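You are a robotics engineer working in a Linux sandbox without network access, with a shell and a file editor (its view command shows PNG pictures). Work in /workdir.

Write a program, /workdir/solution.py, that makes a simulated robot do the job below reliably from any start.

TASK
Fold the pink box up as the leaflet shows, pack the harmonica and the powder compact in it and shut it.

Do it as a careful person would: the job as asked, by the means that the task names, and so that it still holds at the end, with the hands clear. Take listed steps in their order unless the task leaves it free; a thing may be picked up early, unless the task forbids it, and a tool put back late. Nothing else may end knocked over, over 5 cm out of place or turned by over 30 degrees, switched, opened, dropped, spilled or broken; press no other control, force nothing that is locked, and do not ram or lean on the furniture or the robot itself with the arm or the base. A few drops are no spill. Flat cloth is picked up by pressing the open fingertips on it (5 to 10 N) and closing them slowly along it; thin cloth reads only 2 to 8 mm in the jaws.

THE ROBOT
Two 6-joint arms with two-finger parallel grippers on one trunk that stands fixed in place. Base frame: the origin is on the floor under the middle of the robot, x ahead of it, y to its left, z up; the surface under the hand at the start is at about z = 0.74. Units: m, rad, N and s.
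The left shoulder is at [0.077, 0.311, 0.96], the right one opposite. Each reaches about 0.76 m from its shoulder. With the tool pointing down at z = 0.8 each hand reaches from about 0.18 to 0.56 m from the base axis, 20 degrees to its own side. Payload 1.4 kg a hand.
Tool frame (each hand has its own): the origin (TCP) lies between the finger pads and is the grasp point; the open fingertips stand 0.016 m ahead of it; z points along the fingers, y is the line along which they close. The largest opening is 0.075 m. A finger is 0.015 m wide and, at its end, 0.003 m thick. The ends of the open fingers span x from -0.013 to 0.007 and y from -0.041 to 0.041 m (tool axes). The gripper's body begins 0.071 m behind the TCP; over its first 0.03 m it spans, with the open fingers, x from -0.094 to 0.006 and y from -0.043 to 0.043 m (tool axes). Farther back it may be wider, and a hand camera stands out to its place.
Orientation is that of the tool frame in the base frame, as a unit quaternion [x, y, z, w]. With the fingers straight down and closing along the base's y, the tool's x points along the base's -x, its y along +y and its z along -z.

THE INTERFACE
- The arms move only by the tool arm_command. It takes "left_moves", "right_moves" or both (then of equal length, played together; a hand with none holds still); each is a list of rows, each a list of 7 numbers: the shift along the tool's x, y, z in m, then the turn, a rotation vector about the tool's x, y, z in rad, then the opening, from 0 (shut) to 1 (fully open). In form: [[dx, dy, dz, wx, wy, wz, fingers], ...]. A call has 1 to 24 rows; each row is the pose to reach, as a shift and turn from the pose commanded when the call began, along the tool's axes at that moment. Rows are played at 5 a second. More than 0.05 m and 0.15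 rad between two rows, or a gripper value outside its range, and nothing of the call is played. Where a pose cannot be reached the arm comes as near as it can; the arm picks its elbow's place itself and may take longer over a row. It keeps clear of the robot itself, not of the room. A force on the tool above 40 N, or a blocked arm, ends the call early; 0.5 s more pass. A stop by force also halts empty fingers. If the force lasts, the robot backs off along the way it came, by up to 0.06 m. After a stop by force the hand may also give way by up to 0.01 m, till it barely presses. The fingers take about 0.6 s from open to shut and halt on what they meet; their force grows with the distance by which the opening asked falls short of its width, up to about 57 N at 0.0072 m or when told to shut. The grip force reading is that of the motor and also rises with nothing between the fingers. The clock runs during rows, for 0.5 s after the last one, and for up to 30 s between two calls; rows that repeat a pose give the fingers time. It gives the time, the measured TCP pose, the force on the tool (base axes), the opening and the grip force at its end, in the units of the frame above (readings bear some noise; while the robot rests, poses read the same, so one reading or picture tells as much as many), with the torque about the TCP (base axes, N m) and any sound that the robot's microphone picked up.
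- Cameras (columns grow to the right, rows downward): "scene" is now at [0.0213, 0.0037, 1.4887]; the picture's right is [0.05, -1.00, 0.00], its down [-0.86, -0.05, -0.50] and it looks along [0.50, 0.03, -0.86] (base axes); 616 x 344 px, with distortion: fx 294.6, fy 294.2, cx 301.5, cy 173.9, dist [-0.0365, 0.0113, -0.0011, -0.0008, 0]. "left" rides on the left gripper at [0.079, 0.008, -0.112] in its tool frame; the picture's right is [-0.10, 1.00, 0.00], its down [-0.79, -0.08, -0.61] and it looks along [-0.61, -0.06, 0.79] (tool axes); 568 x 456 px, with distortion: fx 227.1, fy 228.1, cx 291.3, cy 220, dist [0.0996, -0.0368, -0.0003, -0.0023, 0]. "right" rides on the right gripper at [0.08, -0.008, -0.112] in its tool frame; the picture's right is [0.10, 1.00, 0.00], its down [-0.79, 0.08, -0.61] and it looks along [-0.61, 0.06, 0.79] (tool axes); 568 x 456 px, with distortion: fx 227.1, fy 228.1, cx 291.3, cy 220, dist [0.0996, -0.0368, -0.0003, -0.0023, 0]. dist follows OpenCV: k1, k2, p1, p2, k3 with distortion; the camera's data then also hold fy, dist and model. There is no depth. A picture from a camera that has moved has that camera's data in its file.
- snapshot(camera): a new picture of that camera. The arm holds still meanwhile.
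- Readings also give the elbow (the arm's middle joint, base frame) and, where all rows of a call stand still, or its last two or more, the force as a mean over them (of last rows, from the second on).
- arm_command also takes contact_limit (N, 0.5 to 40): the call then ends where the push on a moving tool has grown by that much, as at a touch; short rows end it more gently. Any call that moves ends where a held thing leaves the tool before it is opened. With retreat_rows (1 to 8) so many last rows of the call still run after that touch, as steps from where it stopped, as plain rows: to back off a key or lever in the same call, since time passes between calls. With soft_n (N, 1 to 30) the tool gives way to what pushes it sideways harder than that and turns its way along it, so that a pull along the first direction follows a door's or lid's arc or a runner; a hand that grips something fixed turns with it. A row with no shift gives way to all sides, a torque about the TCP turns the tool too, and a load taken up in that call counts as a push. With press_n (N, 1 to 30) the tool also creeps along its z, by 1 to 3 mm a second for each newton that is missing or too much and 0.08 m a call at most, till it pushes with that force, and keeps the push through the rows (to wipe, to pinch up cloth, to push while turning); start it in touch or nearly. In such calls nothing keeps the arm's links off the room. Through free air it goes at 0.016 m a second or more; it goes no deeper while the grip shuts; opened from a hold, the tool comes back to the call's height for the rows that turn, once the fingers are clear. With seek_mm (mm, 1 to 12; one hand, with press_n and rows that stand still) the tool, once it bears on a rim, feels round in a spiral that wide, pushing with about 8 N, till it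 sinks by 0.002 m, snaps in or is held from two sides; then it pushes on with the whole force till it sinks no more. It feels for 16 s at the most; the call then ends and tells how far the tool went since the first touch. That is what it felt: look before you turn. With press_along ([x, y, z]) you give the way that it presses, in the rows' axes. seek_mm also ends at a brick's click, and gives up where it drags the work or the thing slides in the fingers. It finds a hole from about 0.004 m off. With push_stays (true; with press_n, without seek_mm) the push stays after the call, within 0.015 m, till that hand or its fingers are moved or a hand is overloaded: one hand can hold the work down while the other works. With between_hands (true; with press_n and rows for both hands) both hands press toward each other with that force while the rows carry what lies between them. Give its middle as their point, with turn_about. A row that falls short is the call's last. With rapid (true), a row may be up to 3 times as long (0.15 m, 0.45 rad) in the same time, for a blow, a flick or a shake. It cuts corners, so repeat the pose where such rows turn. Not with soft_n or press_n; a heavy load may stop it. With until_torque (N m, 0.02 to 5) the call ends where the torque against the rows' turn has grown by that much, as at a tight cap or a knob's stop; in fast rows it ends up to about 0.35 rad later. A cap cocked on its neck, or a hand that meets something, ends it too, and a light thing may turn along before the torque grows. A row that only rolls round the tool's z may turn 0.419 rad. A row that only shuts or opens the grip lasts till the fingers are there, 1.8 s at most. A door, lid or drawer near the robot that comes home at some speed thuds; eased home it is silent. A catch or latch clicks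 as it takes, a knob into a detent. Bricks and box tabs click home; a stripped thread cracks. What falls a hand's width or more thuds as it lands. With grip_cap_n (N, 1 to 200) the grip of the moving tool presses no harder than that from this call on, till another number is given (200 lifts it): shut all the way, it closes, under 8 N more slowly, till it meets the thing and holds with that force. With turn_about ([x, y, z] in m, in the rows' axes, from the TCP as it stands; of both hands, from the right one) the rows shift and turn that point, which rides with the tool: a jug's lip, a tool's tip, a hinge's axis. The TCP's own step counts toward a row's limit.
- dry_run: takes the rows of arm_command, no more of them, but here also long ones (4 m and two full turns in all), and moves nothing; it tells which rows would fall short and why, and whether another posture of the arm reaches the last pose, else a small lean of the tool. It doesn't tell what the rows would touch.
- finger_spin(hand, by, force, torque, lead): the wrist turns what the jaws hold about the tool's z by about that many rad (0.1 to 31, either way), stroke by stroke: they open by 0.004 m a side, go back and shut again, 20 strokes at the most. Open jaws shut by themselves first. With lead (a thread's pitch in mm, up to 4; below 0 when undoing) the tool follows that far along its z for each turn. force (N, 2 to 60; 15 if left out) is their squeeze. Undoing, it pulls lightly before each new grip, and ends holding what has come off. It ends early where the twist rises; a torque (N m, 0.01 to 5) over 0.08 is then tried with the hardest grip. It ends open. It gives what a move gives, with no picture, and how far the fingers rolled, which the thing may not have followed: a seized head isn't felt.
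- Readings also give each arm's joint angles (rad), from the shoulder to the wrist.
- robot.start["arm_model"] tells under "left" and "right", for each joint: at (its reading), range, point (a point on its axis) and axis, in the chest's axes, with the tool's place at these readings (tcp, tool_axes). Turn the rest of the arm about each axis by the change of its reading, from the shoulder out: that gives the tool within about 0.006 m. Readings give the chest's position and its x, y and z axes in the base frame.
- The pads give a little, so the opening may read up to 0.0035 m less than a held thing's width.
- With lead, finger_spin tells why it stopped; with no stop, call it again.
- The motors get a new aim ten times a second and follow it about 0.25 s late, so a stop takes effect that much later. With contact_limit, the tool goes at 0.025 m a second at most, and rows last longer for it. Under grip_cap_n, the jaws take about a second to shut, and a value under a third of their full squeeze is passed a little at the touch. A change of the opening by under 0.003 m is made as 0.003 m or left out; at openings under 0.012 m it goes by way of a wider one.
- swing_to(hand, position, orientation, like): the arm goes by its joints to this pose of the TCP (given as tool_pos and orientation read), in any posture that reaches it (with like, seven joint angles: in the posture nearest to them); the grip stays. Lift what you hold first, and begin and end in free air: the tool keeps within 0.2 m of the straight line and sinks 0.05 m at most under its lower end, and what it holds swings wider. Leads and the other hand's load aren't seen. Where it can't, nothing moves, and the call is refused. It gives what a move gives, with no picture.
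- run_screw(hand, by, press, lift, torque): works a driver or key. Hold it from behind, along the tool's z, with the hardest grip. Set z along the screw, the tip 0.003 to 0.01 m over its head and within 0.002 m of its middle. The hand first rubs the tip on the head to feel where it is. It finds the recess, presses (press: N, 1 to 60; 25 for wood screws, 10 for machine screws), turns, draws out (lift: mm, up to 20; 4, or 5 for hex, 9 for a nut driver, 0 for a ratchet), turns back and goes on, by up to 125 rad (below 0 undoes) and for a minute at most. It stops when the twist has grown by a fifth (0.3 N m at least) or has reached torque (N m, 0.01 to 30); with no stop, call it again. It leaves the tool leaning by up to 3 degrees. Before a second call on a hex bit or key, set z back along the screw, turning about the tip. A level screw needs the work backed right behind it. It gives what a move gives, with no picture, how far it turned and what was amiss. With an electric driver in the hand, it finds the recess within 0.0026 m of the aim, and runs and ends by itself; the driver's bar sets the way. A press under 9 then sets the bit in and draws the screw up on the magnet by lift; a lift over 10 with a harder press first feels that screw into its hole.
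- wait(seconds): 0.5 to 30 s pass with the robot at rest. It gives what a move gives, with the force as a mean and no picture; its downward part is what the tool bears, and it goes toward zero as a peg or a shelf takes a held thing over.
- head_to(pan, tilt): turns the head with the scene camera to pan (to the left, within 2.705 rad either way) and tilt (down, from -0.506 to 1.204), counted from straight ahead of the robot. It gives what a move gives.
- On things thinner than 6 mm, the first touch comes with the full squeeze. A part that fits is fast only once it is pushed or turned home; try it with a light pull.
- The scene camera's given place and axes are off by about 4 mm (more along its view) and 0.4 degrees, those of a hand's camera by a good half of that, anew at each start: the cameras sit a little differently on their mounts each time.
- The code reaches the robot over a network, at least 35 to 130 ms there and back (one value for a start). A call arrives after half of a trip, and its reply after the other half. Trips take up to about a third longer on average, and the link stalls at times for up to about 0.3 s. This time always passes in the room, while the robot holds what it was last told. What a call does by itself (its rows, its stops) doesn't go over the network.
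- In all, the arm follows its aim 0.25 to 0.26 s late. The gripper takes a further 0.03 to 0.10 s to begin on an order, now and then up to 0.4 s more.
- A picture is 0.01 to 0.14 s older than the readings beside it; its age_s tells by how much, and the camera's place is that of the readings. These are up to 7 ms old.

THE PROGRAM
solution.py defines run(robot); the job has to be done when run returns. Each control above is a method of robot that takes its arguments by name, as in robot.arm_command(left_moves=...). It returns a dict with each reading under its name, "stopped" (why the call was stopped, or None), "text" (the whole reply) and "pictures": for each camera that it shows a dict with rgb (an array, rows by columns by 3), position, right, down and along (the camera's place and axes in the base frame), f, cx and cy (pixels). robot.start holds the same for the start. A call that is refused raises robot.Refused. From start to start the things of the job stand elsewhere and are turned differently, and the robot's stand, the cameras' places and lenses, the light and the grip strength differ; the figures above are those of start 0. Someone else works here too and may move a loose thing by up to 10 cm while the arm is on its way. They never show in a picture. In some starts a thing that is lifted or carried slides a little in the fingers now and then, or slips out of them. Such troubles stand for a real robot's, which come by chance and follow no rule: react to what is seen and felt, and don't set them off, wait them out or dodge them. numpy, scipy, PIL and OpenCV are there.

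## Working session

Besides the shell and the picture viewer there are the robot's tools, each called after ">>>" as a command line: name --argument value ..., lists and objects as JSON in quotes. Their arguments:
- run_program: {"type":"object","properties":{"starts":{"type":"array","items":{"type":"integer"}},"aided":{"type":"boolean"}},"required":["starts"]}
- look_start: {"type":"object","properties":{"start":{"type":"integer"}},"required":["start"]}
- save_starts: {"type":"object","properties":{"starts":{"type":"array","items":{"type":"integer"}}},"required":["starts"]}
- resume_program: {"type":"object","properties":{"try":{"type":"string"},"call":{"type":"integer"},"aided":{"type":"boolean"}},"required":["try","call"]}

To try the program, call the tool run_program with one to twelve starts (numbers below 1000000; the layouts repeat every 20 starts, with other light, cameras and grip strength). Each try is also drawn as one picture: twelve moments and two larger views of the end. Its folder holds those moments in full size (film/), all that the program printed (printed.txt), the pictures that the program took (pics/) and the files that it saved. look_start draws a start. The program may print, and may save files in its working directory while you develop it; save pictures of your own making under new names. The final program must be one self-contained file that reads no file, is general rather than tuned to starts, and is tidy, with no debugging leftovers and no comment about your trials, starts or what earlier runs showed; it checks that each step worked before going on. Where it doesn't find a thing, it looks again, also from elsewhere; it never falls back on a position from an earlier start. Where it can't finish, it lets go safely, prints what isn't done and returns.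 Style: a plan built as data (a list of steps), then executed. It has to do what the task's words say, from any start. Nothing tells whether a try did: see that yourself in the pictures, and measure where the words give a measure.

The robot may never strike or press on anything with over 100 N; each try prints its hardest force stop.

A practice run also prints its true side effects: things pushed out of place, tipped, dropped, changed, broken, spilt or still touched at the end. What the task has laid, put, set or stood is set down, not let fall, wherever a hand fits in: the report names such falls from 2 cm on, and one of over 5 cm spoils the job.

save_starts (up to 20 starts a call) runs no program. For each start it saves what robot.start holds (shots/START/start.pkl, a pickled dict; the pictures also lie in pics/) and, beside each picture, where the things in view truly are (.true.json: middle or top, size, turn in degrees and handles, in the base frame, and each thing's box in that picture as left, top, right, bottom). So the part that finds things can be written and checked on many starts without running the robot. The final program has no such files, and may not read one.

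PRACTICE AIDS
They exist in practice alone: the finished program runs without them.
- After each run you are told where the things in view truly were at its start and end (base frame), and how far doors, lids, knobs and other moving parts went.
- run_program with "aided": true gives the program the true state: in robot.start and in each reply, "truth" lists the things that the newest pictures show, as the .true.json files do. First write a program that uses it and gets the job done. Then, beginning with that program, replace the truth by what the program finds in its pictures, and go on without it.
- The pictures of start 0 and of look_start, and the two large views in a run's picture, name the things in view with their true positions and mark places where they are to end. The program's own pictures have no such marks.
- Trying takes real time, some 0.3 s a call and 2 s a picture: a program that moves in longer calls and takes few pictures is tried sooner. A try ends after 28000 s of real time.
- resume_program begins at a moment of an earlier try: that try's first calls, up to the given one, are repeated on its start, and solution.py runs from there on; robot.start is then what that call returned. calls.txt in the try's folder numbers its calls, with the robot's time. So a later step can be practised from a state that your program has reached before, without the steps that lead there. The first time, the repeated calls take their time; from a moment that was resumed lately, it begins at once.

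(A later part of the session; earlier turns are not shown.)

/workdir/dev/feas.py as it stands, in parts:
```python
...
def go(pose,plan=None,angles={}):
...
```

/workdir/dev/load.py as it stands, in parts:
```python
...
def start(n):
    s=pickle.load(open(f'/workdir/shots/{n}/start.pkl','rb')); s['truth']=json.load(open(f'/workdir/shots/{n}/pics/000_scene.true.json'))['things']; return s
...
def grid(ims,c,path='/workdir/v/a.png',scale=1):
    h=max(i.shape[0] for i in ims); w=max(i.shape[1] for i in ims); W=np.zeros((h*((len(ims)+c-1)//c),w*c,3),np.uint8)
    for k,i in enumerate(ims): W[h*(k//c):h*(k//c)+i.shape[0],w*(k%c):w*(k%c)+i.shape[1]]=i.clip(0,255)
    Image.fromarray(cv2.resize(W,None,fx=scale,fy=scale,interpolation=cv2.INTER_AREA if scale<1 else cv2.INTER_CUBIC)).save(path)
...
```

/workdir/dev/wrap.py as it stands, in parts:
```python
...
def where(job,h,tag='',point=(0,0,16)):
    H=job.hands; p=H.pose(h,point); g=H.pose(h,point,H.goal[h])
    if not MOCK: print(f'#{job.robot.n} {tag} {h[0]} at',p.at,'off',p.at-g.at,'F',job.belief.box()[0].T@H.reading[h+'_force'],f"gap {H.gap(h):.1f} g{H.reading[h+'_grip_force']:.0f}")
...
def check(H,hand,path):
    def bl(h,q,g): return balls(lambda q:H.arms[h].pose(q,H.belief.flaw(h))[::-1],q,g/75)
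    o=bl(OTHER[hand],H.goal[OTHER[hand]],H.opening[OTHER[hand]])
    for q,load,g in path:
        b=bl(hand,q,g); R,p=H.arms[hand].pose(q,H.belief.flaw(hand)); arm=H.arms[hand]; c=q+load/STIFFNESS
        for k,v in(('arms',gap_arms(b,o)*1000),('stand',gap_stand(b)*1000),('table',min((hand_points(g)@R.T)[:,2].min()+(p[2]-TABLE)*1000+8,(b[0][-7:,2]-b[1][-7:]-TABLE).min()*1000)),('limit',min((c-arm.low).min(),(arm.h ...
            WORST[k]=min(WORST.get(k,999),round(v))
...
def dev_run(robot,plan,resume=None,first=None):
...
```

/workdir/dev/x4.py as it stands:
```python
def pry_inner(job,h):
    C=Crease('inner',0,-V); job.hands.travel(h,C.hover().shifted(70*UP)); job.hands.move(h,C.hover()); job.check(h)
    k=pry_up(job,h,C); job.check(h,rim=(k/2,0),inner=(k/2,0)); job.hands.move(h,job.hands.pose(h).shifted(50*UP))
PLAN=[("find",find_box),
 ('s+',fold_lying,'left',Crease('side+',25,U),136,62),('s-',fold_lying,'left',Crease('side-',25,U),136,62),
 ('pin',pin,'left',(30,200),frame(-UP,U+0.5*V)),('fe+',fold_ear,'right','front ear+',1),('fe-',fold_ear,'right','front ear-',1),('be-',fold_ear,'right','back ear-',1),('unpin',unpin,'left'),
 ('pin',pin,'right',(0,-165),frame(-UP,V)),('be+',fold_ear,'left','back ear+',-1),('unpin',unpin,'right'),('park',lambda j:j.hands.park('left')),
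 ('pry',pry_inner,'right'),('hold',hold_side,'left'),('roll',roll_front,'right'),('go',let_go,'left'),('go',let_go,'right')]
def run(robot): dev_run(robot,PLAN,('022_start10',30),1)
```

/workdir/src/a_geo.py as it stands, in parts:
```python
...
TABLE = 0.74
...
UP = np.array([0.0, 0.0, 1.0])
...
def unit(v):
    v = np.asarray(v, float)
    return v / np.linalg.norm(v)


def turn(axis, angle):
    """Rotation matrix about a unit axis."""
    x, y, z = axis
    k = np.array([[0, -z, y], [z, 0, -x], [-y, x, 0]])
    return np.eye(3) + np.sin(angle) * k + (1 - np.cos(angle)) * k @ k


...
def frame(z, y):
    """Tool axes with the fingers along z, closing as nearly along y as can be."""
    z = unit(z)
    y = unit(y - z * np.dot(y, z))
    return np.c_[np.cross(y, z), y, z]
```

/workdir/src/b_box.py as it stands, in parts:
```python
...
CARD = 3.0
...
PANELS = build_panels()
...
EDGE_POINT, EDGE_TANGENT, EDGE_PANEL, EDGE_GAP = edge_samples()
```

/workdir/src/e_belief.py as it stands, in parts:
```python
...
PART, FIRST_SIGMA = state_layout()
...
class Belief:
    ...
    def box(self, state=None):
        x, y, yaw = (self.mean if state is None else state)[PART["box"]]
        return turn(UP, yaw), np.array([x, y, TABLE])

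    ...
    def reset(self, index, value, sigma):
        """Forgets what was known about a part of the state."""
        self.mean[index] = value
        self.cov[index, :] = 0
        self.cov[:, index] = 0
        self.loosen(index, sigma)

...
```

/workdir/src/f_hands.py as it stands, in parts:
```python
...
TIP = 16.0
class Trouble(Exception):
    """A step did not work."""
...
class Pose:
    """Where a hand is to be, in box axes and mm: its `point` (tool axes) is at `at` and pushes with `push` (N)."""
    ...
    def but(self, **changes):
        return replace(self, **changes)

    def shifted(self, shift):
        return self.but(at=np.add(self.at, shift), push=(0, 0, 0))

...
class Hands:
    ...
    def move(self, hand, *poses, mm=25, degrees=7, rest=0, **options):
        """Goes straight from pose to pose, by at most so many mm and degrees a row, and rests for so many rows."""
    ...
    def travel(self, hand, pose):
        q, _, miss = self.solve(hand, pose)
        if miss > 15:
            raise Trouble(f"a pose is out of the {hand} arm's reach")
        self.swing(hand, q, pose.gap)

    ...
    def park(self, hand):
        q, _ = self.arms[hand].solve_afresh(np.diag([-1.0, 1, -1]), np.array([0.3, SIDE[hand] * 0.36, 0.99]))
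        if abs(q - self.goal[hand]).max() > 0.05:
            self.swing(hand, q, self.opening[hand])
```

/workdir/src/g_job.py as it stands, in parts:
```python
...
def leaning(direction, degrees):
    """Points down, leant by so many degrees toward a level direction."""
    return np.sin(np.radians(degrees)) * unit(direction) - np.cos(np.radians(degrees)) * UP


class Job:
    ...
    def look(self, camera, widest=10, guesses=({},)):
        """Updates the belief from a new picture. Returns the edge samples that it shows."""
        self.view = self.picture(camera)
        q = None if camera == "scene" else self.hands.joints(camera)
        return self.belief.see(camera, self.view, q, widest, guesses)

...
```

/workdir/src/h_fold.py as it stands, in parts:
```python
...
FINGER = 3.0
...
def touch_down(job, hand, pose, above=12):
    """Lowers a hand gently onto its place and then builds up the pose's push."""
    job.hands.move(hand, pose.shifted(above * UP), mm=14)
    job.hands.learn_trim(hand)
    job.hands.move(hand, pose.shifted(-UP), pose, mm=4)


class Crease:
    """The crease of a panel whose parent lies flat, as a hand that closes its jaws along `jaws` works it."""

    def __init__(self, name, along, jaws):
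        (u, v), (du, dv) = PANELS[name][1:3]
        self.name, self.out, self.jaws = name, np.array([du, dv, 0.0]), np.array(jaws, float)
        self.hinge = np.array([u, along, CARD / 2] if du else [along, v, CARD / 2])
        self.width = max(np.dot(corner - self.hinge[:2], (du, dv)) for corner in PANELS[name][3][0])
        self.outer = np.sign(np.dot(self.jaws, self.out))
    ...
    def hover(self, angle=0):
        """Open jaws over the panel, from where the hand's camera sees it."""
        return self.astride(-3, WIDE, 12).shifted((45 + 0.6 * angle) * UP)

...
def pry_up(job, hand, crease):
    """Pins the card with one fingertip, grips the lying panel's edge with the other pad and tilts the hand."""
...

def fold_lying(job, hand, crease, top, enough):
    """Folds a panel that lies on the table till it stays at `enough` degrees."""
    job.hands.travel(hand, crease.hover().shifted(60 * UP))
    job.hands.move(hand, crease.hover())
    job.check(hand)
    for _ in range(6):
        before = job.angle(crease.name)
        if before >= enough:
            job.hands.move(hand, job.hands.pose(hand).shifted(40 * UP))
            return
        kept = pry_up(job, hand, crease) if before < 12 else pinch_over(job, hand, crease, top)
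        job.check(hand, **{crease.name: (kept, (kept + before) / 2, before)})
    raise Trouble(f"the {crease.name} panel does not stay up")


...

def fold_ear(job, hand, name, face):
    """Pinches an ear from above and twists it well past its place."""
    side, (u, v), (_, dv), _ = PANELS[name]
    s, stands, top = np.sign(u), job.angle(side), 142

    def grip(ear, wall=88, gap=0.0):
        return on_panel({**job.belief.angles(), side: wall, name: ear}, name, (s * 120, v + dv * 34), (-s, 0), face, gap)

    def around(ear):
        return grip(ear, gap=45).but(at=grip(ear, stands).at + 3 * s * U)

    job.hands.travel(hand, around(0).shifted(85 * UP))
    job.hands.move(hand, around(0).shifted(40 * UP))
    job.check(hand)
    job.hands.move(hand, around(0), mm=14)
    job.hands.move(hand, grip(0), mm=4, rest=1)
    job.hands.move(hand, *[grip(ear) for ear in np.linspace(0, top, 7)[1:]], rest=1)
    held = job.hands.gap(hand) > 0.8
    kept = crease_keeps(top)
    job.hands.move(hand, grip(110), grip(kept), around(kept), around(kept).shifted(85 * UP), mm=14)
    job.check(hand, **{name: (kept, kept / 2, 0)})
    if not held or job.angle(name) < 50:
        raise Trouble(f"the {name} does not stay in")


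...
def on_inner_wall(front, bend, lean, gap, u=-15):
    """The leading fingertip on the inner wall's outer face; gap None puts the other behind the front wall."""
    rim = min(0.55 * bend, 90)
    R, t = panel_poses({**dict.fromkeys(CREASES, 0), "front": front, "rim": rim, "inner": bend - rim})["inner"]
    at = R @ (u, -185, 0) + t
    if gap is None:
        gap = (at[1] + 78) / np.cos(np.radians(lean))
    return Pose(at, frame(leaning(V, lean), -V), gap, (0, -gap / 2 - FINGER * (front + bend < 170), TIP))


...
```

```bash
cd /workdir; cat dev/wrap.py dev/mock.py dev/feas.py dev/show.py dev/mk.sh dev/p.sh dev/load.py; ls start0/pics
```

```text
# ================================================================ DEV WRAPPER
import pickle, glob, time, traceback
exec(open('/workdir/dev/col.py').read().replace('K.fk(q)','K(q)'))
np.set_printoptions(precision=1, suppress=True, linewidth=200, legacy='1.25')
MOCK=globals().get('MOCK',False)
TRUE={'side+':'right side','side-':'left side','front ear+':'right front ear','front ear-':'left front ear','back ear+':'right back ear','back ear-':'left back ear','front':'front wall','rim':'wall top','inner':'inner wall','back':'back wall','lid':'lid','flap':'lid flap','wing+':'right lid wing','wing-':'left lid wing'}
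BRIEF={n:n.replace('front ear','fe').replace('back ear','be').replace('side','s').replace('wing','w') for n in TRUE}
class Spy:
    def __init__(s,robot,n=0): s.robot=robot; s.start=robot.start; s.Refused=robot.Refused; s.n=n; s.truth=robot.start.get('truth',[]); s.log=[]
    def __getattr__(s,name):
        def f(**k):
            o=getattr(s.robot,name)(**k); s.n+=1
            if name=='snapshot': s.truth=o.get('truth',[])
            for l in o.get('text','').split('\n'):
                if any(w in l for w in ('sound','heard','out of reach','meet','click','thud')): print(f'  #{s.n} !',l[:150])
            if o.get('stopped'): print(f'  #{s.n} STOP',o['stopped'][8:75])
            s.last=o; return o
        return f
def true_state(truth):
    a={}; box=None
    for t in truth:
        if t['name']=='pink box': box=t
        for n,tn in TRUE.items():
            if t['name']=='pink box '+tn: a[n]=t['now']
    return box,a
def tell(job,tag='',est=True):
    box,a=true_state(job.robot.truth); b=job.belief; e=b.angles(); s=f'#{job.robot.n} {tag}'
    if box: s+=f" box({box['centre'][0]*1000:.0f},{box['centre'][1]*1000:.0f},{box['yaw']:.0f}"+(f",tilt{box['tilt']}" if box['tilt'] else '')+')'
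    if box and est: s+=' err'+str((b.mean[:3]-[*box['centre'][:2],np.radians(box['yaw'])])*[1000,1000,57.3])
    old=job.__dict__.setdefault('told',{})
    for n in a:
        if abs(a[n]-old.get(n,0))>1.5 or est and abs(a[n]-e[n])>4: s+=f' {BRIEF[n]}={a[n]:.0f}'+(f'/{e[n]:.0f}' if est else ''); old[n]=a[n]
    print(s)
def peek(job,tag='',cam='scene'):
    if not MOCK: job.robot.snapshot(camera=cam); tell(job,tag,False)
def where(job,h,tag='',point=(0,0,16)):
    H=job.hands; p=H.pose(h,point); g=H.pose(h,point,H.goal[h])
    if not MOCK: print(f'#{job.robot.n} {tag} {h[0]} at',p.at,'off',p.at-g.at,'F',job.belief.box()[0].T@H.reading[h+'_force'],f"gap {H.gap(h):.1f} g{H.reading[h+'_grip_force']:.0f}")
QUIET=False
_see=Belief.see
def see(self,camera,view,q,widest,guesses=({},)):
    prior=(self.mean.copy(),self.cov.copy()); ag=_see(self,camera,view,q,widest,guesses)
    JOB.robot.log.append(dict(n=JOB.robot.n,camera=camera,q=q,prior=prior,mean=self.mean.copy(),agree=ag,widest=widest,guesses=guesses,pic=JOB.robot.last['pictures'][camera],truth=JOB.robot.truth))
    if not QUIET or not len(ag): tell(JOB,f'{camera[0]}{self.quality}'+('' if len(ag) else ' REJECTED'))
    return ag
Belief.see=see
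def hand_points(g):
    P=[(x,s*(g/2+t),z) for s in(-1,1) for z in(8,0,-15,-30,-42) for x in(6,np.interp(-z,[-16,15,30,42],[-6,-35,-55,-94])) for t in(0,3+(16-z)*.364*(x>0))]
    return np.array(P+[(x,y,z) for x in(6,-94) for y in(-43,43) for z in(-55,-100)]+[(x,y,z) for x in(62,100) for y in(-21,21) for z in(-100,-130)],float)
WORST={}
def check(H,hand,path):
    def bl(h,q,g): return balls(lambda q:H.arms[h].pose(q,H.belief.flaw(h))[::-1],q,g/75)
    o=bl(OTHER[hand],H.goal[OTHER[hand]],H.opening[OTHER[hand]])
    for q,load,g in path:
        b=bl(hand,q,g); R,p=H.arms[hand].pose(q,H.belief.flaw(hand)); arm=H.arms[hand]; c=q+load/STIFFNESS
        for k,v in(('arms',gap_arms(b,o)*1000),('stand',gap_stand(b)*1000),('table',min((hand_points(g)@R.T)[:,2].min()+(p[2]-TABLE)*1000+8,(b[0][-7:,2]-b[1][-7:]-TABLE).min()*1000)),('limit',min((c-arm.low).min(),(arm.high-c).min())*573)):
            WORST[k]=min(WORST.get(k,999),round(v))
if MOCK:
    _play=Hands.play
    def play(self,hand,path,**k): check(self,hand,path); return _play(self,hand,path,**k)
    Hands.play=play
    _solve=Hands.solve
    def solve(self,hand,pose,seed=None):
        r=_solve(self,hand,pose,seed); WORST['miss']=min(WORST.get('miss',999),-round(r[2])); return r
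    Hands.solve=solve
    Hands.gap=lambda s,h:max(s.reading[h+"_finger_gap"]*1000,2)
    Job.picture=lambda s,c:None
    Job.look=lambda s,c,*a,**k:setattr(s,'view',None) or np.arange(len(EDGE_PANEL))
    Belief.see=lambda *a:np.arange(len(EDGE_PANEL)); Belief.see_fingertips=lambda *a:None
    def search(self,view): t=true_state(JOB.robot.truth)[0]; self.mean[:3]=[*t['centre'][:2],np.radians(t['yaw'])]; return True
    Belief.search_box=search
def save_state(job,i):
    H=job.hands
    pickle.dump(dict(i=i,start=job.first,mean=job.belief.mean,cov=job.belief.cov,H={k:getattr(H,k) for k in('aim','goal','load','way','trim','opening','reading')},
        job={k:v for k,v in job.__dict__.items() if k not in('robot','belief','hands','view','first')}),open(f'state_{job.robot.n}.pkl','wb'))
def dev_run(robot,plan,resume=None,first=None):
    global JOB
    spy=Spy(robot); i0=0
    if resume and not MOCK:
        S=pickle.load(open(f'/workdir/runs/{resume[0]}/state_{resume[1]}.pkl','rb')); spy.start=S['start']; spy.n=resume[1]; i0=S['i'] if first is None else first
    JOB=job=Job(spy); job.first=spy.start
    if resume and not MOCK:
        job.belief.mean,job.belief.cov=S['mean'],S['cov']; job.hands.__dict__.update(S['H']); job.__dict__.update(S['job'])
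    try:
        for i in range(i0,len(plan)):
            what,step,*args=plan[i]; WORST.clear()
            if not MOCK: print(f'== {i} {what} @{spy.n} t={job.hands.reading["clock"]}'); save_state(job,i)
            try: step(job,*args)
            except Trouble as e:
                if not MOCK: raise
                print('  ',i,what,e)
            if MOCK: bad={k:v for k,v in WORST.items() if v<{'miss':-1}.get(k,10)}; bad and print('  ',i,what,bad)
        if not MOCK: print(f'== end @{spy.n} t={job.hands.reading["clock"]}'); save_state(job,len(plan))
    except Exception as e:
        print('FAILED in',what,repr(e),WORST if MOCK else '')
        if not isinstance(e,Trouble): print(traceback.format_exc()[-700:])
    if not MOCK: pickle.dump(spy.log,open('looks.pkl','wb'))
import sys,pickle,json,numpy as np,os
from scipy.spatial.transform import Rotation as Rot
sys.path.insert(0,'/workdir/dev')
class Refused(Exception): pass
class Mock:
    Refused=Refused
    def __init__(s,n,G):
        s.G=G; s.start=pickle.load(open(f'/workdir/shots/{n}/start.pkl','rb'))
        s.start['truth']=json.load(open(f'/workdir/shots/{n}/pics/000_scene.true.json'))['things']
        s.o={k:v for k,v in s.start.items() if k not in('pictures','arm_model')}; s.o['stopped']=None; s.o['text']=''; s.n=0; s.rows=0
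    def arm_command(s,left_moves=None,right_moves=None,**k):
        s.n+=1; H=s.G['JOB'].hands
        for h,m in(('left',left_moves),('right',right_moves)):
            if not m: continue
            s.rows+=len(m); assert len(m)<=24; a=np.zeros(7); a[[0,1,3,4,5,6]]=H.goal[h]; s.o[h+'_joint angles']=list(a); s.o[h+'_finger_gap']=H.opening[h]/1000
        return dict(s.o)
    def wait(s,seconds): s.n+=1; return dict(s.o)
    def head_to(s,pan,tilt): s.n+=1; return dict(s.o)
    def snapshot(s,camera): s.n+=1; return dict(pictures={camera:None},truth=s.start['truth'],text='',stopped=None)
if __name__=='__main__':
    os.makedirs('/tmp/mock',exist_ok=True); os.chdir('/tmp/mock'); import types; M=types.ModuleType('sol'); sys.modules['sol']=M; G=M.__dict__; G['MOCK']=True; exec(compile(open('/workdir/solution.py').read(),'/workdir/solution.py','exec'),G)
    for n in sys.argv[1:]: r=Mock(int(n),G); G['run'](r); print('start',n,'calls',r.n,'rows',r.rows)
"""python3 dev/feas.py x,y,yaw ... [steps=a:b] [v] : runs PLAN of solution.py kinematically at these box poses"""
import sys,types,os,itertools; sys.path.insert(0,'/workdir/dev')
from mock import *
os.makedirs('/tmp/mock',exist_ok=True); os.chdir('/tmp/mock')
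M=types.ModuleType('sol'); sys.modules['sol']=M; G=M.__dict__; G['MOCK']=True
exec(compile(open('/workdir/solution.py').read().replace('miss > 15','False'),'/workdir/solution.py','exec'),G)
VERB='v' in sys.argv; LIM={'miss':-2,'table':4,'limit':-10,'arms':8,'stand':8}
_s=G['Hands'].solve; BAD=[]
def solve(self,h,pose,seed=None):
    r=_s(self,h,pose,seed)
    if r[2]>3: BAD.append((round(r[2]),h[0],np.round(pose.at),np.round(pose.axes[:,2],2).tolist(),np.round(r[0],2).tolist()))
    return r
G['Hands'].solve=solve
def go(pose,plan=None,angles={}):
    job=G['JOB']=G['Job'](G['Spy'](Mock(17,G))); job.belief.mean[:3]=[pose[0]/1000,pose[1]/1000,np.radians(pose[2])]
    for n,a in angles.items(): job.belief.mean[G['FOLD'][n]]=a
    for h in('left','right'): job.hands.park(h)
    out=[]
    for i,(what,step,*args) in enumerate(plan or G['PLAN'][1:]):
        G['WORST'].clear(); BAD.clear()
        try: step(job,*args)
        except G['Trouble'] as e: G['WORST']['T'+str(e)[:20]]=-99
        bad={k:v for k,v in G['WORST'].items() if v<LIM.get(k,0)}; out.append((what,bad))
        if VERB and BAD: print('    ',what,len(BAD),*max(BAD,key=lambda b:b[0]))
    return out
def show(pose,out): print(pose,' | '.join(f"{w} "+','.join(f'{k[0]}{v}' for k,v in b.items()) for w,b in out if b))
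if __name__=='__main__':
    for a in sys.argv[1:]:
        if ',' in a:
            for p in itertools.product(*[map(float,x.split('/')) for x in a.split(',')]): show(p,go(p))
import sys,glob,os
from PIL import Image
run=sorted(glob.glob('/workdir/runs/'+(sys.argv[1] if sys.argv[1]!='-' else '')+'*'))[-1]
fs={int(os.path.basename(f).split('_')[0]):f for f in sorted(glob.glob(run+'/pics/*.png'))}
if len(sys.argv)<3: print(run,[os.path.basename(f)[:-4] for f in fs.values()]); sys.exit()
ims=[]
for a in sys.argv[2:]:
    a,*crop=a.split(':'); f=fs[int(a)]
    im=Image.open(f).convert('RGB')
    if crop: im=im.crop(tuple(map(int,crop[0].split(','))))
    elif 'scene' in f: im=im.crop((170,70,430,265))
    else: im=im.crop((40,0,528,366))
    ims.append(im.resize((480,int(480*im.height/im.width)),Image.LANCZOS))
n=len(ims); c=min(n,3) if n!=4 else 2; h=max(i.height for i in ims)
W=Image.new('RGB',(480*c,h*((n+c-1)//c)))
for i,im in enumerate(ims): W.paste(im,(480*(i%c),h*(i//c)))
W.save('/workdir/v/a.png')
#!/bin/bash
cd /workdir; cat src/*.py dev/wrap.py "$@" > solution.py
#!/bin/bash
# head of the last run's prints: the part that the tool's reply cuts off
f=$(ls -d /workdir/runs/* | tail -1)/printed.txt; n=$(wc -c <$f); [ $n -gt 2900 ] && head -c $((n-2900)) $f | cut -c1-${1:-150}; true
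import sys,glob,pickle,json,time,os
for f in sorted(glob.glob('/workdir/src/*.py')): exec(compile(open(f).read(),f,'exec'))
from PIL import Image
np.set_printoptions(precision=4, suppress=True, linewidth=200,legacy='1.25')
def start(n):
    s=pickle.load(open(f'/workdir/shots/{n}/start.pkl','rb')); s['truth']=json.load(open(f'/workdir/shots/{n}/pics/000_scene.true.json'))['things']; return s
def thing(o,name): return next((t for t in o['truth'] if t['name']==name),None)
def grid(ims,c,path='/workdir/v/a.png',scale=1):
    h=max(i.shape[0] for i in ims); w=max(i.shape[1] for i in ims); W=np.zeros((h*((len(ims)+c-1)//c),w*c,3),np.uint8)
    for k,i in enumerate(ims): W[h*(k//c):h*(k//c)+i.shape[0],w*(k%c):w*(k%c)+i.shape[1]]=i.clip(0,255)
    Image.fromarray(cv2.resize(W,None,fx=scale,fy=scale,interpolation=cv2.INTER_AREA if scale<1 else cv2.INTER_CUBIC)).save(path)
def overlay(V,poses,ang,agree):
    im=V.rgb.clip(0,255).astype(np.uint8).copy(); R,t=(np.array([p[i] for p in poses.values()])[EDGE_PANEL[agree]] for i in (0,1))
    cov=V.draw_box(poses,ang)[0]; im[cv2.Canny((cov*255).astype(np.uint8),50,150)>0]=(0,0,255)
    for x,y in V.pixels(np.einsum('nij,nj->ni',R,EDGE_POINT[agree])+t): cv2.circle(im,(int(round(x)),int(round(y))),1,(0,255,0),-1)
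    return im
000_left.json
000_left.png
000_right.json
000_right.png
000_scene.json
000_scene.png
```

View /workdir/start0/pics/000_scene.png

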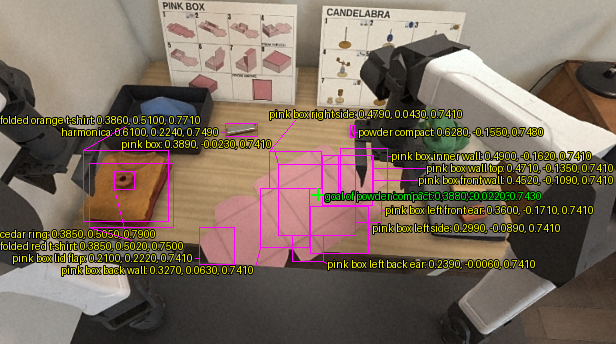

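```bash
cd /workdir; python3 - <<'E'
import re
s=open('src/h_fold.py').read()
s=s.replace("return Pose(at, frame(leaning(V, lean), -V), gap, (0, -gap / 2 - FINGER * (front + bend < 170), TIP))","return Pose(at, frame(leaning(V, lean), V), gap, (0, gap / 2 + FINGER * (front + bend < 170), TIP))")
open('src/h_fold.py','w').write(s)
s=open('dev/x4.py').read()
s=s.replace("Crease('inner',0,-V)","Crease('inner',0,V)").replace("'right','back ear-',1","'right','back ear-',-1")
open('dev/x4.py','w').write(s)
E
dev/mk.sh dev/x4.py; export OMP_NUM_THREADS=1; time python3 dev/feas.py 335,20,20 351,54,23 v
```

```text
(335.0, 20.0, 20.0) s- s-3 | be- a-59,s-22 | unpin a-48
     fe+ 12 45 r [  98. -107.  122.] [-0.03, 0.0, -1.0] [0.69, 1.14, 0.46, 1.51, 1.56, -1.3]
(351.0, 54.0, 23.0) fe+ m-45 | be- a-59,s-22 | unpin a-48
real	0m3.341s
user	0m3.263s
sys	0m0.052s
```

```bash
cd /workdir; cat > /tmp/t1.py <<'E'
import sys; sys.path.insert(0,'/workdir/dev')
from feas import *
ang={'side+':70,'side-':70}
for pose in [(335,20,20),(345,20,20),(345,20,10),(345,40,10),(345,0,10),(350,0,25),(350,20,0),(355,30,10)]:
    s=''
    for ear in ('front ear+','front ear-','back ear+','back ear-'):
        s+=' || '+ear[0]+ear[-1]+':'
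        for h in ('left','right'):
            for f in (1,-1):
                o=go(pose,[('e',G['fold_ear'],h,ear,f)],ang)[0][1]
                if o.get('miss',0)>-20: s+=f" {h[0]}{f}"+(str(list(o.items())).replace("'",'').replace(' ','') if o else '')
    print(pose,s)
E
OMP_NUM_THREADS=1 python3 /tmp/t1.py
```

```text
(335, 20, 20)  || f+: r1 || f-: l1[(miss,-11)] r1 || b+: l-1 || b-: r-1[(stand,-22)]
(345, 20, 20)  || f+: r1[(miss,-5)] || f-: l1[(miss,-9)] r1 || b+: l-1 || b-: r-1[(stand,-22)]
(345, 20, 10)  || f+: r1 || f-: l1 r1 || b+: l-1 || b-: r-1[(stand,4)]
(345, 40, 10)  || f+: r1 || f-: l1 r1[(miss,-5)] || b+: l-1 || b-: r-1[(stand,4)]
(345, 0, 10)  || f+: r1 || f-: l1 r1 || b+: l-1 || b-: r-1[(stand,4)]
(350, 0, 25)  || f+: r1[(miss,-5)] || f-: l1[(miss,-19)] r1 || b+: l-1 || b-: r-1[(stand,-22)]
(350, 20, 0)  || f+: r1 || f-: l1 || b+: l-1 || b-: l-1[(miss,-10)] r-1
(355, 30, 10)  || f+: r1[(miss,-3)] || f-: l1 r1 || b+: l-1 || b-: r-1
```

```bash
cd /workdir; cat > /tmp/t2.py <<'E'
import sys; sys.path.insert(0,'/workdir/dev')
from feas import *
U,V=G['U'],G['V']
for n in range(20):
    t=[t for t in json.load(open(f'/workdir/shots/{n}/pics/000_scene.true.json'))['things'] if t['name']=='pink box'][0]
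    pose=(round(t['centre'][0]*1000),round(t['centre'][1]*1000),round(t['yaw']))
    s=''
    for side in ('side+','side-'):
        s+=' || '+side[-1]+':'
        for h,along,j in (('left',25,U),('right',-25,-U),('right',-25,U),('left',25,-U)):
            o=go(pose,[('e',G['fold_lying'],h,G['Crease'](side,along,j),136,62)])[0][1]
            if o.get('miss',0)>-20: s+=f" {h[0]}{int(j[0])}"+(str(list(o.items())).replace("'",'').replace(' ','') if o else '')
    print(n,pose,s)
E
OMP_NUM_THREADS=1 python3 /tmp/t2.py
```

```text
0 (389, -23, 36)  || +: l1[(miss,-4)] || -: l1
1 (393, -14, 14)  || +: || -:
2 (351, 49, 17)  || +: l1 || -: l1
3 (347, -32, -8)  || +: r-1 l-1[(miss,-9)] || -: r-1[(miss,-5),(stand,6)]
4 (399, 114, 19)  || +: l1 l-1[(miss,-18)] || -: l1[(miss,-5)]
5 (324, -17, 27)  || +: l1 r-1[(miss,-3)] r1 || -: l1[(stand,-9)] r-1[(miss,-18),(stand,-24)] r1[(miss,-13)]
6 (325, -97, 26)  || +: l1[(miss,-6)] r-1 r1 || -: l1[(stand,-9)] r-1[(miss,-4),(stand,-23)] r1[(miss,-3)]
7 (341, 164, 8)  || +: l1 l-1 || -: l1[(stand,0)] l-1[(miss,-12),(stand,0)]
8 (368, -34, 27)  || +: l1[(miss,-14)] r1[(miss,-6)] || -: l1
9 (331, -15, 0)  || +: l1[(miss,-13)] r-1 r1[(miss,-16)] || -: r-1[(miss,-8),(stand,-8)]
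10 (351, 54, 23)  || +: l1 || -: l1
11 (334, 30, -5)  || +: l1 r-1[(miss,-6)] l-1[(miss,-5)] || -: l1[(miss,-9),(stand,-8)]
12 (345, -61, 7)  || +: r-1 r1 || -: r-1[(miss,-9),(stand,1)] r1[(miss,-11)]
13 (373, -82, 12)  || +: r-1 r1 || -: r-1[(miss,-15)] r1[(miss,-10)]
14 (357, 58, 36)  || +: l1 || -: l1
15 (346, 5, 11)  || +: l1 r1 || -: l1[(miss,-5),(stand,5)] r1[(miss,-17)]
16 (419, 35, -14)  || +: || -:
17 (337, 15, 13)  || +: l1 r1 || -: l1[(stand,-4)] r1[(miss,-17)]
18 (340, -44, 12)  || +: l1[(miss,-5)] r-1 r1 || -: r-1[(miss,-12),(stand,-7)] r1[(miss,-6)]
19 (399, -26, 26)  || +: || -:
```

```bash
cd /workdir; sed -i "s/('pin',pin,'left',(30,200),frame(-UP,U+0.5\*V))/('pin',pin,'left',(45,262),frame(-UP,V))/" dev/x4.py; dev/mk.sh dev/x4.py; export OMP_NUM_THREADS=1; (python3 dev/feas.py 340/350/360,0/25,0/7/14 > /tmp/a.txt &) ; python3 dev/feas.py 340/350/360,45,0/7/14 > /tmp/b.txt; sleep 16; cat /tmp/a.txt /tmp/b.txt
cat > /tmp/t3.py <<'E'
exec(open('/workdir/dev/load.py').read())
im=np.full((700,1100,3),255,np.uint8)
def px(x,y): return (int(550-y*1000),int(800-x*1000))
for n in range(20):
    s=start(n)
    for t in s['truth']:
        if t['name'].startswith('pink') or 'leaflet' in t['name'] or 'goal' in t['name']: continue
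        c=t.get('centre') or t.get('top'); sz=t.get('size')
        if c is None or sz is None or max(sz)>0.5: continue
        a=np.radians(t.get('yaw',0)); R=np.array([[np.cos(a),-np.sin(a)],[np.sin(a),np.cos(a)]])
        P=[px(*(np.array(c[:2])+R@(np.array(sz[:2])*k/2))) for k in((1,1),(1,-1),(-1,-1),(-1,1))]
        col=(0,160,0) if 'compact' in t['name'] else (0,0,255) if 'harmon' in t['name'] else (200,0,0)
        cv2.polylines(im,[np.array(P)],True,col,1)
        if col[0] and abs(c[1])<0.36: cv2.putText(im,str(n),px(*c[:2]),0,0.35,col)
for pose,col in(((350,25,7),(255,0,255)),):
    a=np.radians(pose[2]); R=np.array([[np.cos(a),-np.sin(a)],[np.sin(a),np.cos(a)]])
    for p in PANELS.values():
        for piece in p[3]: cv2.polylines(im,[np.array([px(*((np.array(pose[:2])+R@q)/1000)) for q in piece])],True,col,2)
for x in np.arange(.2,.8,.1): cv2.putText(im,f'{x:.1f}',px(x,.54),0,0.4,(0,0,0))
for y in np.arange(-.5,.51,.1): cv2.putText(im,f'{y:.1f}',px(.11,y),0,0.4,(0,0,0))
grid([im],1)
E
python3 /tmp/t3.py
```

```text
(340.0, 0.0, 0.0) s+ m-5 | s- m-12,s1 | fe- m-18
(340.0, 0.0, 7.0) s- m-7,s-1
(340.0, 0.0, 14.0) s- s0 | be- s-13
(340.0, 25.0, 0.0) s- m-9,s1 | fe- m-24
(340.0, 25.0, 7.0) s- m-4,s-1 | fe- m-9
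(340.0, 25.0, 14.0) s- s0 | be- s-13
(350.0, 0.0, 0.0) s+ m-6 | s- m-14 | fe- m-16
(350.0, 0.0, 7.0) s+ m-4 | s- m-44
(350.0, 0.0, 14.0) s- m-4 | be- s-3
(350.0, 25.0, 0.0) s+ m-13 | s- m-47 | fe- m-22
(350.0, 25.0, 7.0) s- m-7 | fe- m-7
(350.0, 25.0, 14.0) fe+ m-10 | be- s-3
(360.0, 0.0, 0.0) s+ m-6 | s- m-71 | fe- m-14
(360.0, 0.0, 7.0) s+ m-6 | s- m-12
(360.0, 0.0, 14.0) s+ m-4 | s- m-33 | be- s7
(360.0, 25.0, 0.0) s+ m-5 | s- m-14 | fe- m-20 | be- m-15
(360.0, 25.0, 7.0) s+ m-14 | s- m-41 | fe- m-5
(360.0, 25.0, 14.0) s- m-4 | fe+ m-6 | be- s7
(340.0, 45.0, 0.0) s- m-6,s1 | fe- m-29 | be- m-32
(340.0, 45.0, 7.0) s- s-1 | fe- m-13
(340.0, 45.0, 14.0) s- s0 | fe+ m-5 | be- s-13
(350.0, 45.0, 0.0) s- m-9 | fe- m-27 | be- m-34
(350.0, 45.0, 7.0) s- m-5 | fe+ m-3 | fe- m-11
(350.0, 45.0, 14.0) fe+ m-17 | be- s-3
(360.0, 45.0, 0.0) s- m-11 | fe- m-25 | be- m-35
(360.0, 45.0, 7.0) s- m-7 | fe+ m-6 | fe- m-10 | be- m-10
(360.0, 45.0, 14.0) s- m-3 | fe+ m-13 | be- s7
```

View /workdir/v/a.png

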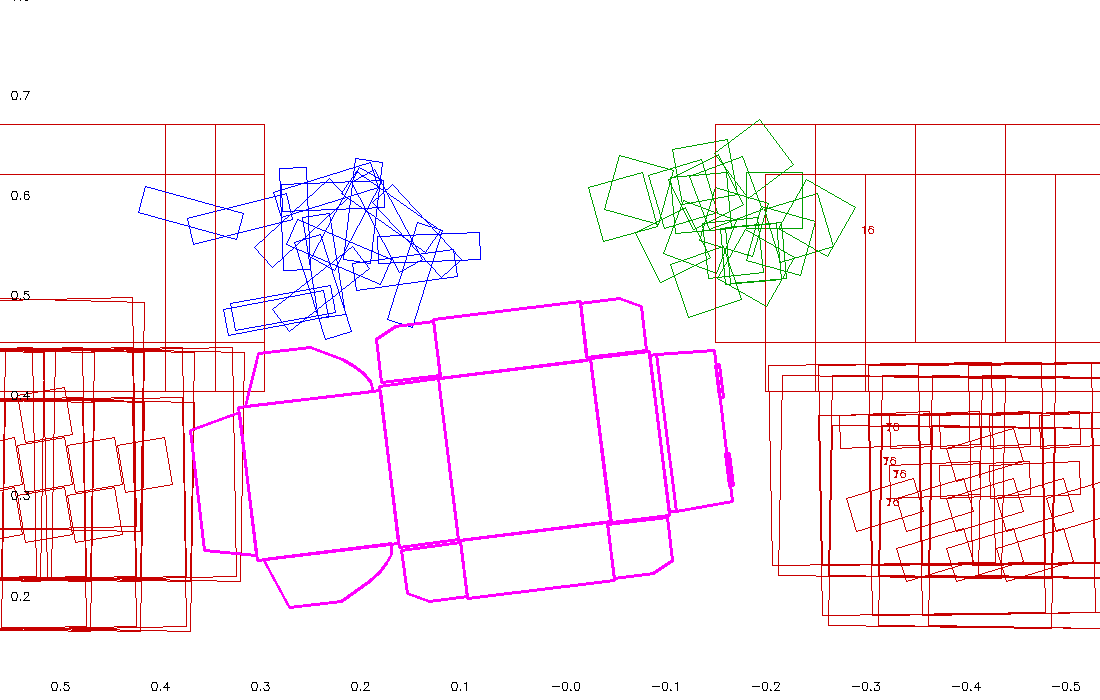

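```bash
cd /workdir; cat > /tmp/t4.py <<'E'
exec(open('/workdir/dev/load.py').read())
from scipy.spatial import ConvexHull
def poly(t):
    c=t.get('centre') or t.get('top'); sz=t['size']; a=np.radians(t.get('yaw',0)); R=np.array([[np.cos(a),-np.sin(a)],[np.sin(a),np.cos(a)]])
    return np.array([np.array(c[:2])+R@(np.array(sz[:2])*k/2) for k in((1,1),(1,-1),(-1,-1),(-1,1))])*1000
P0=EDGE_POINT[:,:2]
for n in range(20):
    s=start(n); T=[t for t in s['truth'] if not(t['name'].startswith('pink') or 'goal' in t['name']) and t.get('size') and max(t['size'])<0.5 and (t.get('centre') or t.get('top'))]
    out=''
    for x,yaw in((348,15),(355,0)):
        a=np.radians(yaw); R=np.array([[np.cos(a),-np.sin(a)],[np.sin(a),np.cos(a)]]); ok=[]; who=set()
        for y in range(-100,101,5):
            P=P0[::4]@R.T+(x,y); d=[(min(-cv2.pointPolygonTest(poly(t).astype(np.float32),tuple(map(float,p)),True) for p in P),t['name']) for t in T if abs(poly(t)[:,1]).min()<480]
            if min(d)[0]>15: ok.append(y)
            elif -25<y<25: who.add(min(d)[1][:14])
        out+=f' | {min(ok) if ok else None}..{max(ok) if ok else None} {",".join(who)}'
    print(n,out)
print([ (t['name'],t.get('size')) for t in start(5)['truth'] if not t['name'].startswith('pink')])
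E
python3 /tmp/t4.py
```

```text
0  | -100..60  | -100..60 
1  | -100..10 folded red t-s | -100..5 tub
2  | -5..100 powder compact | None..None harmonica
3  | -100..-40 folded red t-s | -100..-40 folded red t-s
4  | -40..100  | -50..100 
5  | -5..90 white tray,powder compact | None..None white tray,harmonica
6  | -75..-10 tub | None..None tub
7  | 10..100 folded grey sh | 0..100 folded grey sh
8  | -90..60  | -100..55 
9  | -55..40  | None..None harmonica
10  | -100..60  | -100..60 
11  | -100..100  | -100..100 
12  | -100..10 folded red t-s | -100..5 tub
13  | -100..10 folded red t-s | -100..10 folded red t-s
14  | -65..60  | -100..60 
15  | -60..-10 tub | -95..-65 tub
16  | 35..100 white tray | 0..100 folded grey sh
17  | -100..-10 tub | -100..-60 tub
18  | -55..40  | -45..-35 harmonica,tub
19  | -100..60  | -100..60 
[('harmonica', [0.102, 0.027, 0.019]), ('powder compact', [0.056, 0.056, 0.017]), ('cedar ring', [0.048, 0.048, 0.016]), ('folded orange t-shirt', [0.189, 0.229, 0.021]), ('folded red t-shirt', [0.189, 0.229, 0.021]), ('brush', [0.09, 0.033, 0.027]), ('cedar block', [0.07, 0.035, 0.018]), ('folded grey shorts', [0.223, 0.2, 0.015]), ('folded black shorts', [0.223, 0.2, 0.015]), ('blue shorts', None), ('tub', [0.29, 0.218, 0.075]), ('green t-shirt', None), ('white tray', [0.29, 0.218, 0.05])]
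```

```bash
cd /workdir; cat > /tmp/t5.py <<'E'
import sys; sys.path.insert(0,'/workdir/dev')
from feas import *
U,V=G['U'],G['V']
def f(o): return 'ok' if not o else ','.join(f'{k[0]}{v}' for k,v in o.items())
for yaw in (float(sys.argv[1]),):
  for x in (340,352):
    for y in (-45,-20,0,20,40):
        pose=(x,y,yaw); s=''
        for side in ('side+','side-'):
            s+=' || '+side[-1]+':'
            for h,along,j in (('left',45,U),('right',-45,-U),('right',-45,U)):
                o=go(pose,[('e',G['fold_lying'],h,G['Crease'](side,along,j),132,62)])[0][1]
                s+=f" {h[0]}{int(j[0])} {f(o):12s}"
        print(pose,s)
E
export OMP_NUM_THREADS=1; python3 /tmp/t5.py 16 > /tmp/a.txt & python3 /tmp/t5.py 24 > /tmp/b.txt; wait; cat /tmp/a.txt /tmp/b.txt; cat dev/col.py
```

```text
(340, -45, 16.0)  || +: l1 ok           r-1 ok           r1 ok           || -: l1 s-5          r-1 m-5,s-3      r1 ok          
(340, -20, 16.0)  || +: l1 ok           r-1 ok           r1 ok           || -: l1 s-5          r-1 m-9,s-3      r1 m-3         
(340, 0, 16.0)  || +: l1 ok           r-1 m-6          r1 ok           || -: l1 s-5          r-1 m-12,s-3     r1 m-6         
(340, 20, 16.0)  || +: l1 ok           r-1 m-36         r1 ok           || -: l1 s-5          r-1 m-15,s-3     r1 m-8         
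(340, 40, 16.0)  || +: l1 ok           r-1 m-61         r1 m-20         || -: l1 s-5          r-1 m-76,s-3     r1 m-10        
(352, -45, 16.0)  || +: l1 m-4          r-1 ok           r1 ok           || -: l1 s7           r-1 m-8          r1 m-4         
(352, -20, 16.0)  || +: l1 ok           r-1 m-12         r1 ok           || -: l1 s7           r-1 m-12         r1 m-6         
(352, 0, 16.0)  || +: l1 ok           r-1 m-31         r1 ok           || -: l1 s7           r-1 m-15         r1 m-8         
(352, 20, 16.0)  || +: l1 ok           r-1 m-65         r1 m-19         || -: l1 s7           r-1 m-72         r1 m-11        
(352, 40, 16.0)  || +: l1 ok           r-1 m-31         r1 m-29         || -: l1 s7           r-1 m-73         r1 m-13        
(340, -45, 24.0)  || +: l1 ok           r-1 ok           r1 ok           || -: l1 s-4          r-1 m-8,s0       r1 m-5         
(340, -20, 24.0)  || +: l1 ok           r-1 m-4          r1 ok           || -: l1 s-4          r-1 m-12,s0      r1 m-8         
(340, 0, 24.0)  || +: l1 ok           r-1 m-5          r1 ok           || -: l1 s-4          r-1 m-15,s0      r1 m-10        
(340, 20, 24.0)  || +: l1 ok           r-1 m-71         r1 m-28         || -: l1 s-4          r-1 m-18,s0      r1 m-13        
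(340, 40, 24.0)  || +: l1 ok           r-1 m-64         r1 m-30         || -: l1 s-4          r-1 m-75,s0      r1 m-16        
(352, -45, 24.0)  || +: l1 ok           r-1 ok           r1 ok           || -: l1 ok           r-1 m-10         r1 m-8         
(352, -20, 24.0)  || +: l1 ok           r-1 m-21         r1 ok           || -: l1 ok           r-1 m-14         r1 m-11        
(352, 0, 24.0)  || +: l1 ok           r-1 m-38         r1 m-12         || -: l1 ok           r-1 m-18         r1 m-13        
(352, 20, 24.0)  || +: l1 ok           r-1 m-68         r1 m-22         || -: l1 ok           r-1 m-77         r1 m-16        
(352, 40, 24.0)  || +: l1 ok           r-1 m-62         r1 m-40         || -: l1 ok           r-1 m-73         r1 m-18        
SPH=np.array([[0, 0, -36, 7, -102, 20], [0, 0, -40, 0, -145, 28], [0, 0, -83, 30, -83, 12], [0, 0, -76, -24, -79, 16], [0, 0, -16, 40, -77, 5], [0, 0, -8, -28, -81, 15], [0, 1, -7, 0, 17, 8], [0, 1, 3, 3, -7, 6], [0, 1, 2, 16, -51, 9], [0, 1, -48, 21, -33, 1], [0, 1, -90, 21, -51, 2], [0, 0, 86, -1, -122, 12], [1, 0, -47, 2, -172, 29], [2, 0, -115, -3, -163, 32], [2, 0, -114, -2, -192, 28], [3, 0, -42, -1, -234, 48], [3, 0, -37, -1, -290, 37], [3, 0, -35, 7, -357, 33], [3, 0, -8, -22, -437, 35]],float)
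def balls(K,q,g):
    q=np.array(q,float); F=[]
    for j,val in ((None,0),(5,0),(4,np.pi/2),(3,0)):
        if j is not None: q[j]=val
        F.append(K.fk(q))
    C=[];r=[]
    for f,fi,x,y,z,rr in SPH:
        for sg in ((1,-1) if fi else (1,)):
            p,R=F[int(f)]; C.append(p+R@np.array([x,sg*(y+fi*37.5*g),z])/1000); r.append(rr/1000)
    return np.array(C),np.array(r)
def gap_arms(a,b): return (np.linalg.norm(a[0][:,None]-b[0][None],axis=2)-a[1][:,None]-b[1][None]).min()
def gap_stand(a):
    C,r=a; dx=C[:,0]-0.163; dz=np.maximum(C[:,2]-0.863,0.70-C[:,2])
    return (np.hypot(np.maximum(dx,0),np.maximum(dz,0))+np.minimum(np.maximum(dx,dz),0)-r).min()
```

```bash
cd /workdir; python3 - <<'E'
s=open('src/h_fold.py').read()
s=s.replace("def fold_ear(job, hand, name, face):","def fold_ear(job, hand, name, face, slant):").replace("(s * 120, v + dv * 34), (-s, 0), face, gap)","(s * 120, v + dv * 34), (-s, dv * slant), face, gap)")
open('src/h_fold.py','w').write(s)
E
dev/mk.sh dev/x4.py; cat > /tmp/t1.py <<'E'
import sys; sys.path.insert(0,'/workdir/dev')
from feas import *
ang={'side+':67,'side-':67}
def f(o): return 'ok' if not o else ','.join(f'{k[0]}{v}' for k,v in o.items())
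for ear,h,fc in eval(sys.argv[1]):
    for sl in (-0.35,0,0.35):
        print(ear,h,fc,sl,' | '.join(' '.join(f"{f(go((350,y,yaw),[('e',G['fold_ear'],h,ear,fc,sl)],ang)[0][1]):9s}" for y in(-45,0,40)) for yaw in(15,22)))
E
export OMP_NUM_THREADS=1; python3 /tmp/t1.py "[('front ear+','right',1),('front ear+','left',1),('front ear+','right',-1),('front ear-','right',1),('front ear-','left',1)]" > /tmp/a.txt & python3 /tmp/t1.py "[('back ear+','left',-1),('back ear-','right',-1),('back ear-','left',-1),('back ear-','left',1)]" > /tmp/b.txt; wait; cat /tmp/a.txt /tmp/b.txt
```

```text
front ear+ right 1 -0.35 ok        ok        ok        | ok        ok        ok       
front ear+ right 1 0 ok        ok        m-9       | ok        m-4       m-14     
front ear+ right 1 0.35 m-61      m-58      m-63      | m-60      m-62      m-52     
front ear+ left 1 -0.35 m-76,t-6  m-69      m-53      | m-82      m-68      m-60     
front ear+ left 1 0 m-57      m-55      m-47      | m-64      m-63      m-53     
front ear+ left 1 0.35 m-54      m-48      m-49      | m-57      m-52      m-47     
front ear+ right -1 -0.35 m-186,t-39 m-193,t-40 m-200,t-41 | m-182,t-38 m-188,t-40 m-195,t-41
front ear+ right -1 0 m-171,t-40 m-178,t-42 m-186,t-43 | m-169,t-40 m-175,t-41 m-182,t-42
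front ear+ right -1 0.35 m-160,t-44 m-167,t-45 m-175,t-46 | m-160,t-43 m-166,t-45 m-174,t-45
front ear- right 1 -0.35 ok        ok        ok        | ok        ok        ok       
front ear- right 1 0 ok        ok        ok        | ok        ok        ok       
front ear- right 1 0.35 ok        ok        m-10      | ok        ok        ok       
front ear- left 1 -0.35 m-57      m-57      m-55      | m-65      m-47      m-55     
front ear- left 1 0 m-22      m-6       ok        | m-33      m-14      m-9      
front ear- left 1 0.35 m-22      m-17      m-13      | m-32      m-27      m-22     
back ear+ left -1 -0.35 ok        ok        ok        | ok        ok        ok       
back ear+ left -1 0 ok        ok        ok        | ok        ok        ok       
back ear+ left -1 0.35 m-24      m-13      m-9       | m-10      m-6       m-4      
back ear- right -1 -0.35 m-5,s-10  m-53,s-11 m-61,s-15 | m-3,s-30  m-35,s-30 m-54,s-30
back ear- right -1 0 s-7       s-7       s-7       | s-23      s-23      s-23     
back ear- right -1 0.35 s3        s3        s3        | s0        s0        s0       
back ear- left -1 -0.35 m-50      m-37      m-23      | m-67      m-54      m-41,s7  
back ear- left -1 0 m-60      m-49      m-38      | m-75      m-65      m-54     
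back ear- left -1 0.35 m-71,s3   m-62,s3   m-53,s3   | m-84,s3   m-76,s3   m-67,s3  
back ear- left 1 -0.35 m-68      m-72      m-76,s5   | m-57,s-2  m-61,s-2  m-66,s-2 
back ear- left 1 0 m-60,s-13 m-63,s-16 m-67,s-19 | m-47,s-11 m-51,s-13 m-55,s-16
back ear- left 1 0.35 m-53,s-30 m-56,s-33 m-60,s-36 | m-40,s-29 m-43,s-32 m-47,s-34
```

```bash
cd /workdir; python3 - <<'E'
s=open('src/h_fold.py').read()
s=s.replace('''class Crease:''','''def drag(job, hand, goal):
    """Slides the box to (x, y, yaw), with the open fingertips pressed on its lying back wall."""
    grip = Pose((0, 106, CARD), frame(-UP, U), push=-16 * UP)
    for _ in range(5):
        B, centre = job.belief.box()
        shift, twist = B.T @ (np.r_[goal[:2], TABLE] - centre) * 1000, goal[2] - job.belief.mean[2]
        if np.linalg.norm(shift) < 7 and abs(twist) < 0.06:
            return
        end = grip.but(at=turn(UP, twist) @ grip.at + shift, axes=turn(UP, twist) @ grip.axes)
        pull = grip.push + 6 * unit(end.at - grip.at)
        job.hands.travel(hand, grip.shifted(70 * UP))
        touch_down(job, hand, grip)
        job.hands.move(hand, grip.but(push=pull), end.but(push=pull), mm=8, degrees=2, rest=1)
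        where(job, hand, 'drag')
        reached = job.hands.pose(hand)
        job.hands.move(hand, reached.but(push=grip.push), reached, reached.shifted(70 * UP))
        job.belief.reset(PART["box"], goal, (0.015, 0.015, 0.15))
        job.look(hand, 32)
    raise Trouble("the box does not slide to where it can be worked on")


class Crease:''')
open('src/h_fold.py','w').write(s)
E
cat > dev/x4.py <<'E'
def pry_inner(job,h):
    C=Crease('inner',0,V); job.hands.travel(h,C.hover().shifted(70*UP)); job.hands.move(h,C.hover()); job.check(h)
    k=pry_up(job,h,C); job.check(h,rim=(k/2,0),inner=(k/2,0)); job.hands.move(h,job.hands.pose(h).shifted(50*UP))
PLAN=[("find",find_box),('drag',drag,'left',(0.354,0.01,np.radians(18))),
 ('s+',fold_lying,'left',Crease('side+',40,U),134,62),('s-',fold_lying,'left',Crease('side-',45,U),132,62),
 ('pin',pin,'left',(45,262),frame(-UP,V)),('fe+',fold_ear,'right','front ear+',1,-0.3),('fe-',fold_ear,'right','front ear-',1,-0.2),('be-',fold_ear,'right','back ear-',-1,0.35),('unpin',unpin,'left'),
 ('pin',pin,'right',(0,-165),frame(-UP,V)),('be+',fold_ear,'left','back ear+',-1,-0.2),('unpin',unpin,'right'),('park',lambda j:j.hands.park('left')),
 ('pry',pry_inner,'right'),('hold',hold_side,'left'),('roll',roll_front,'right'),('go',let_go,'left'),('go',let_go,'right')]
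def run(robot): dev_run(robot,PLAN[:4],('022_start10',30),1)
E
dev/mk.sh dev/x4.py; OMP_NUM_THREADS=1 python3 dev/feas.py 354,-45/10/40,18 v
```

```text
(354.0, -45.0, 18.0) be- s3
(354.0, 10.0, 18.0) be- s3
(354.0, 40.0, 18.0) be- s3
```

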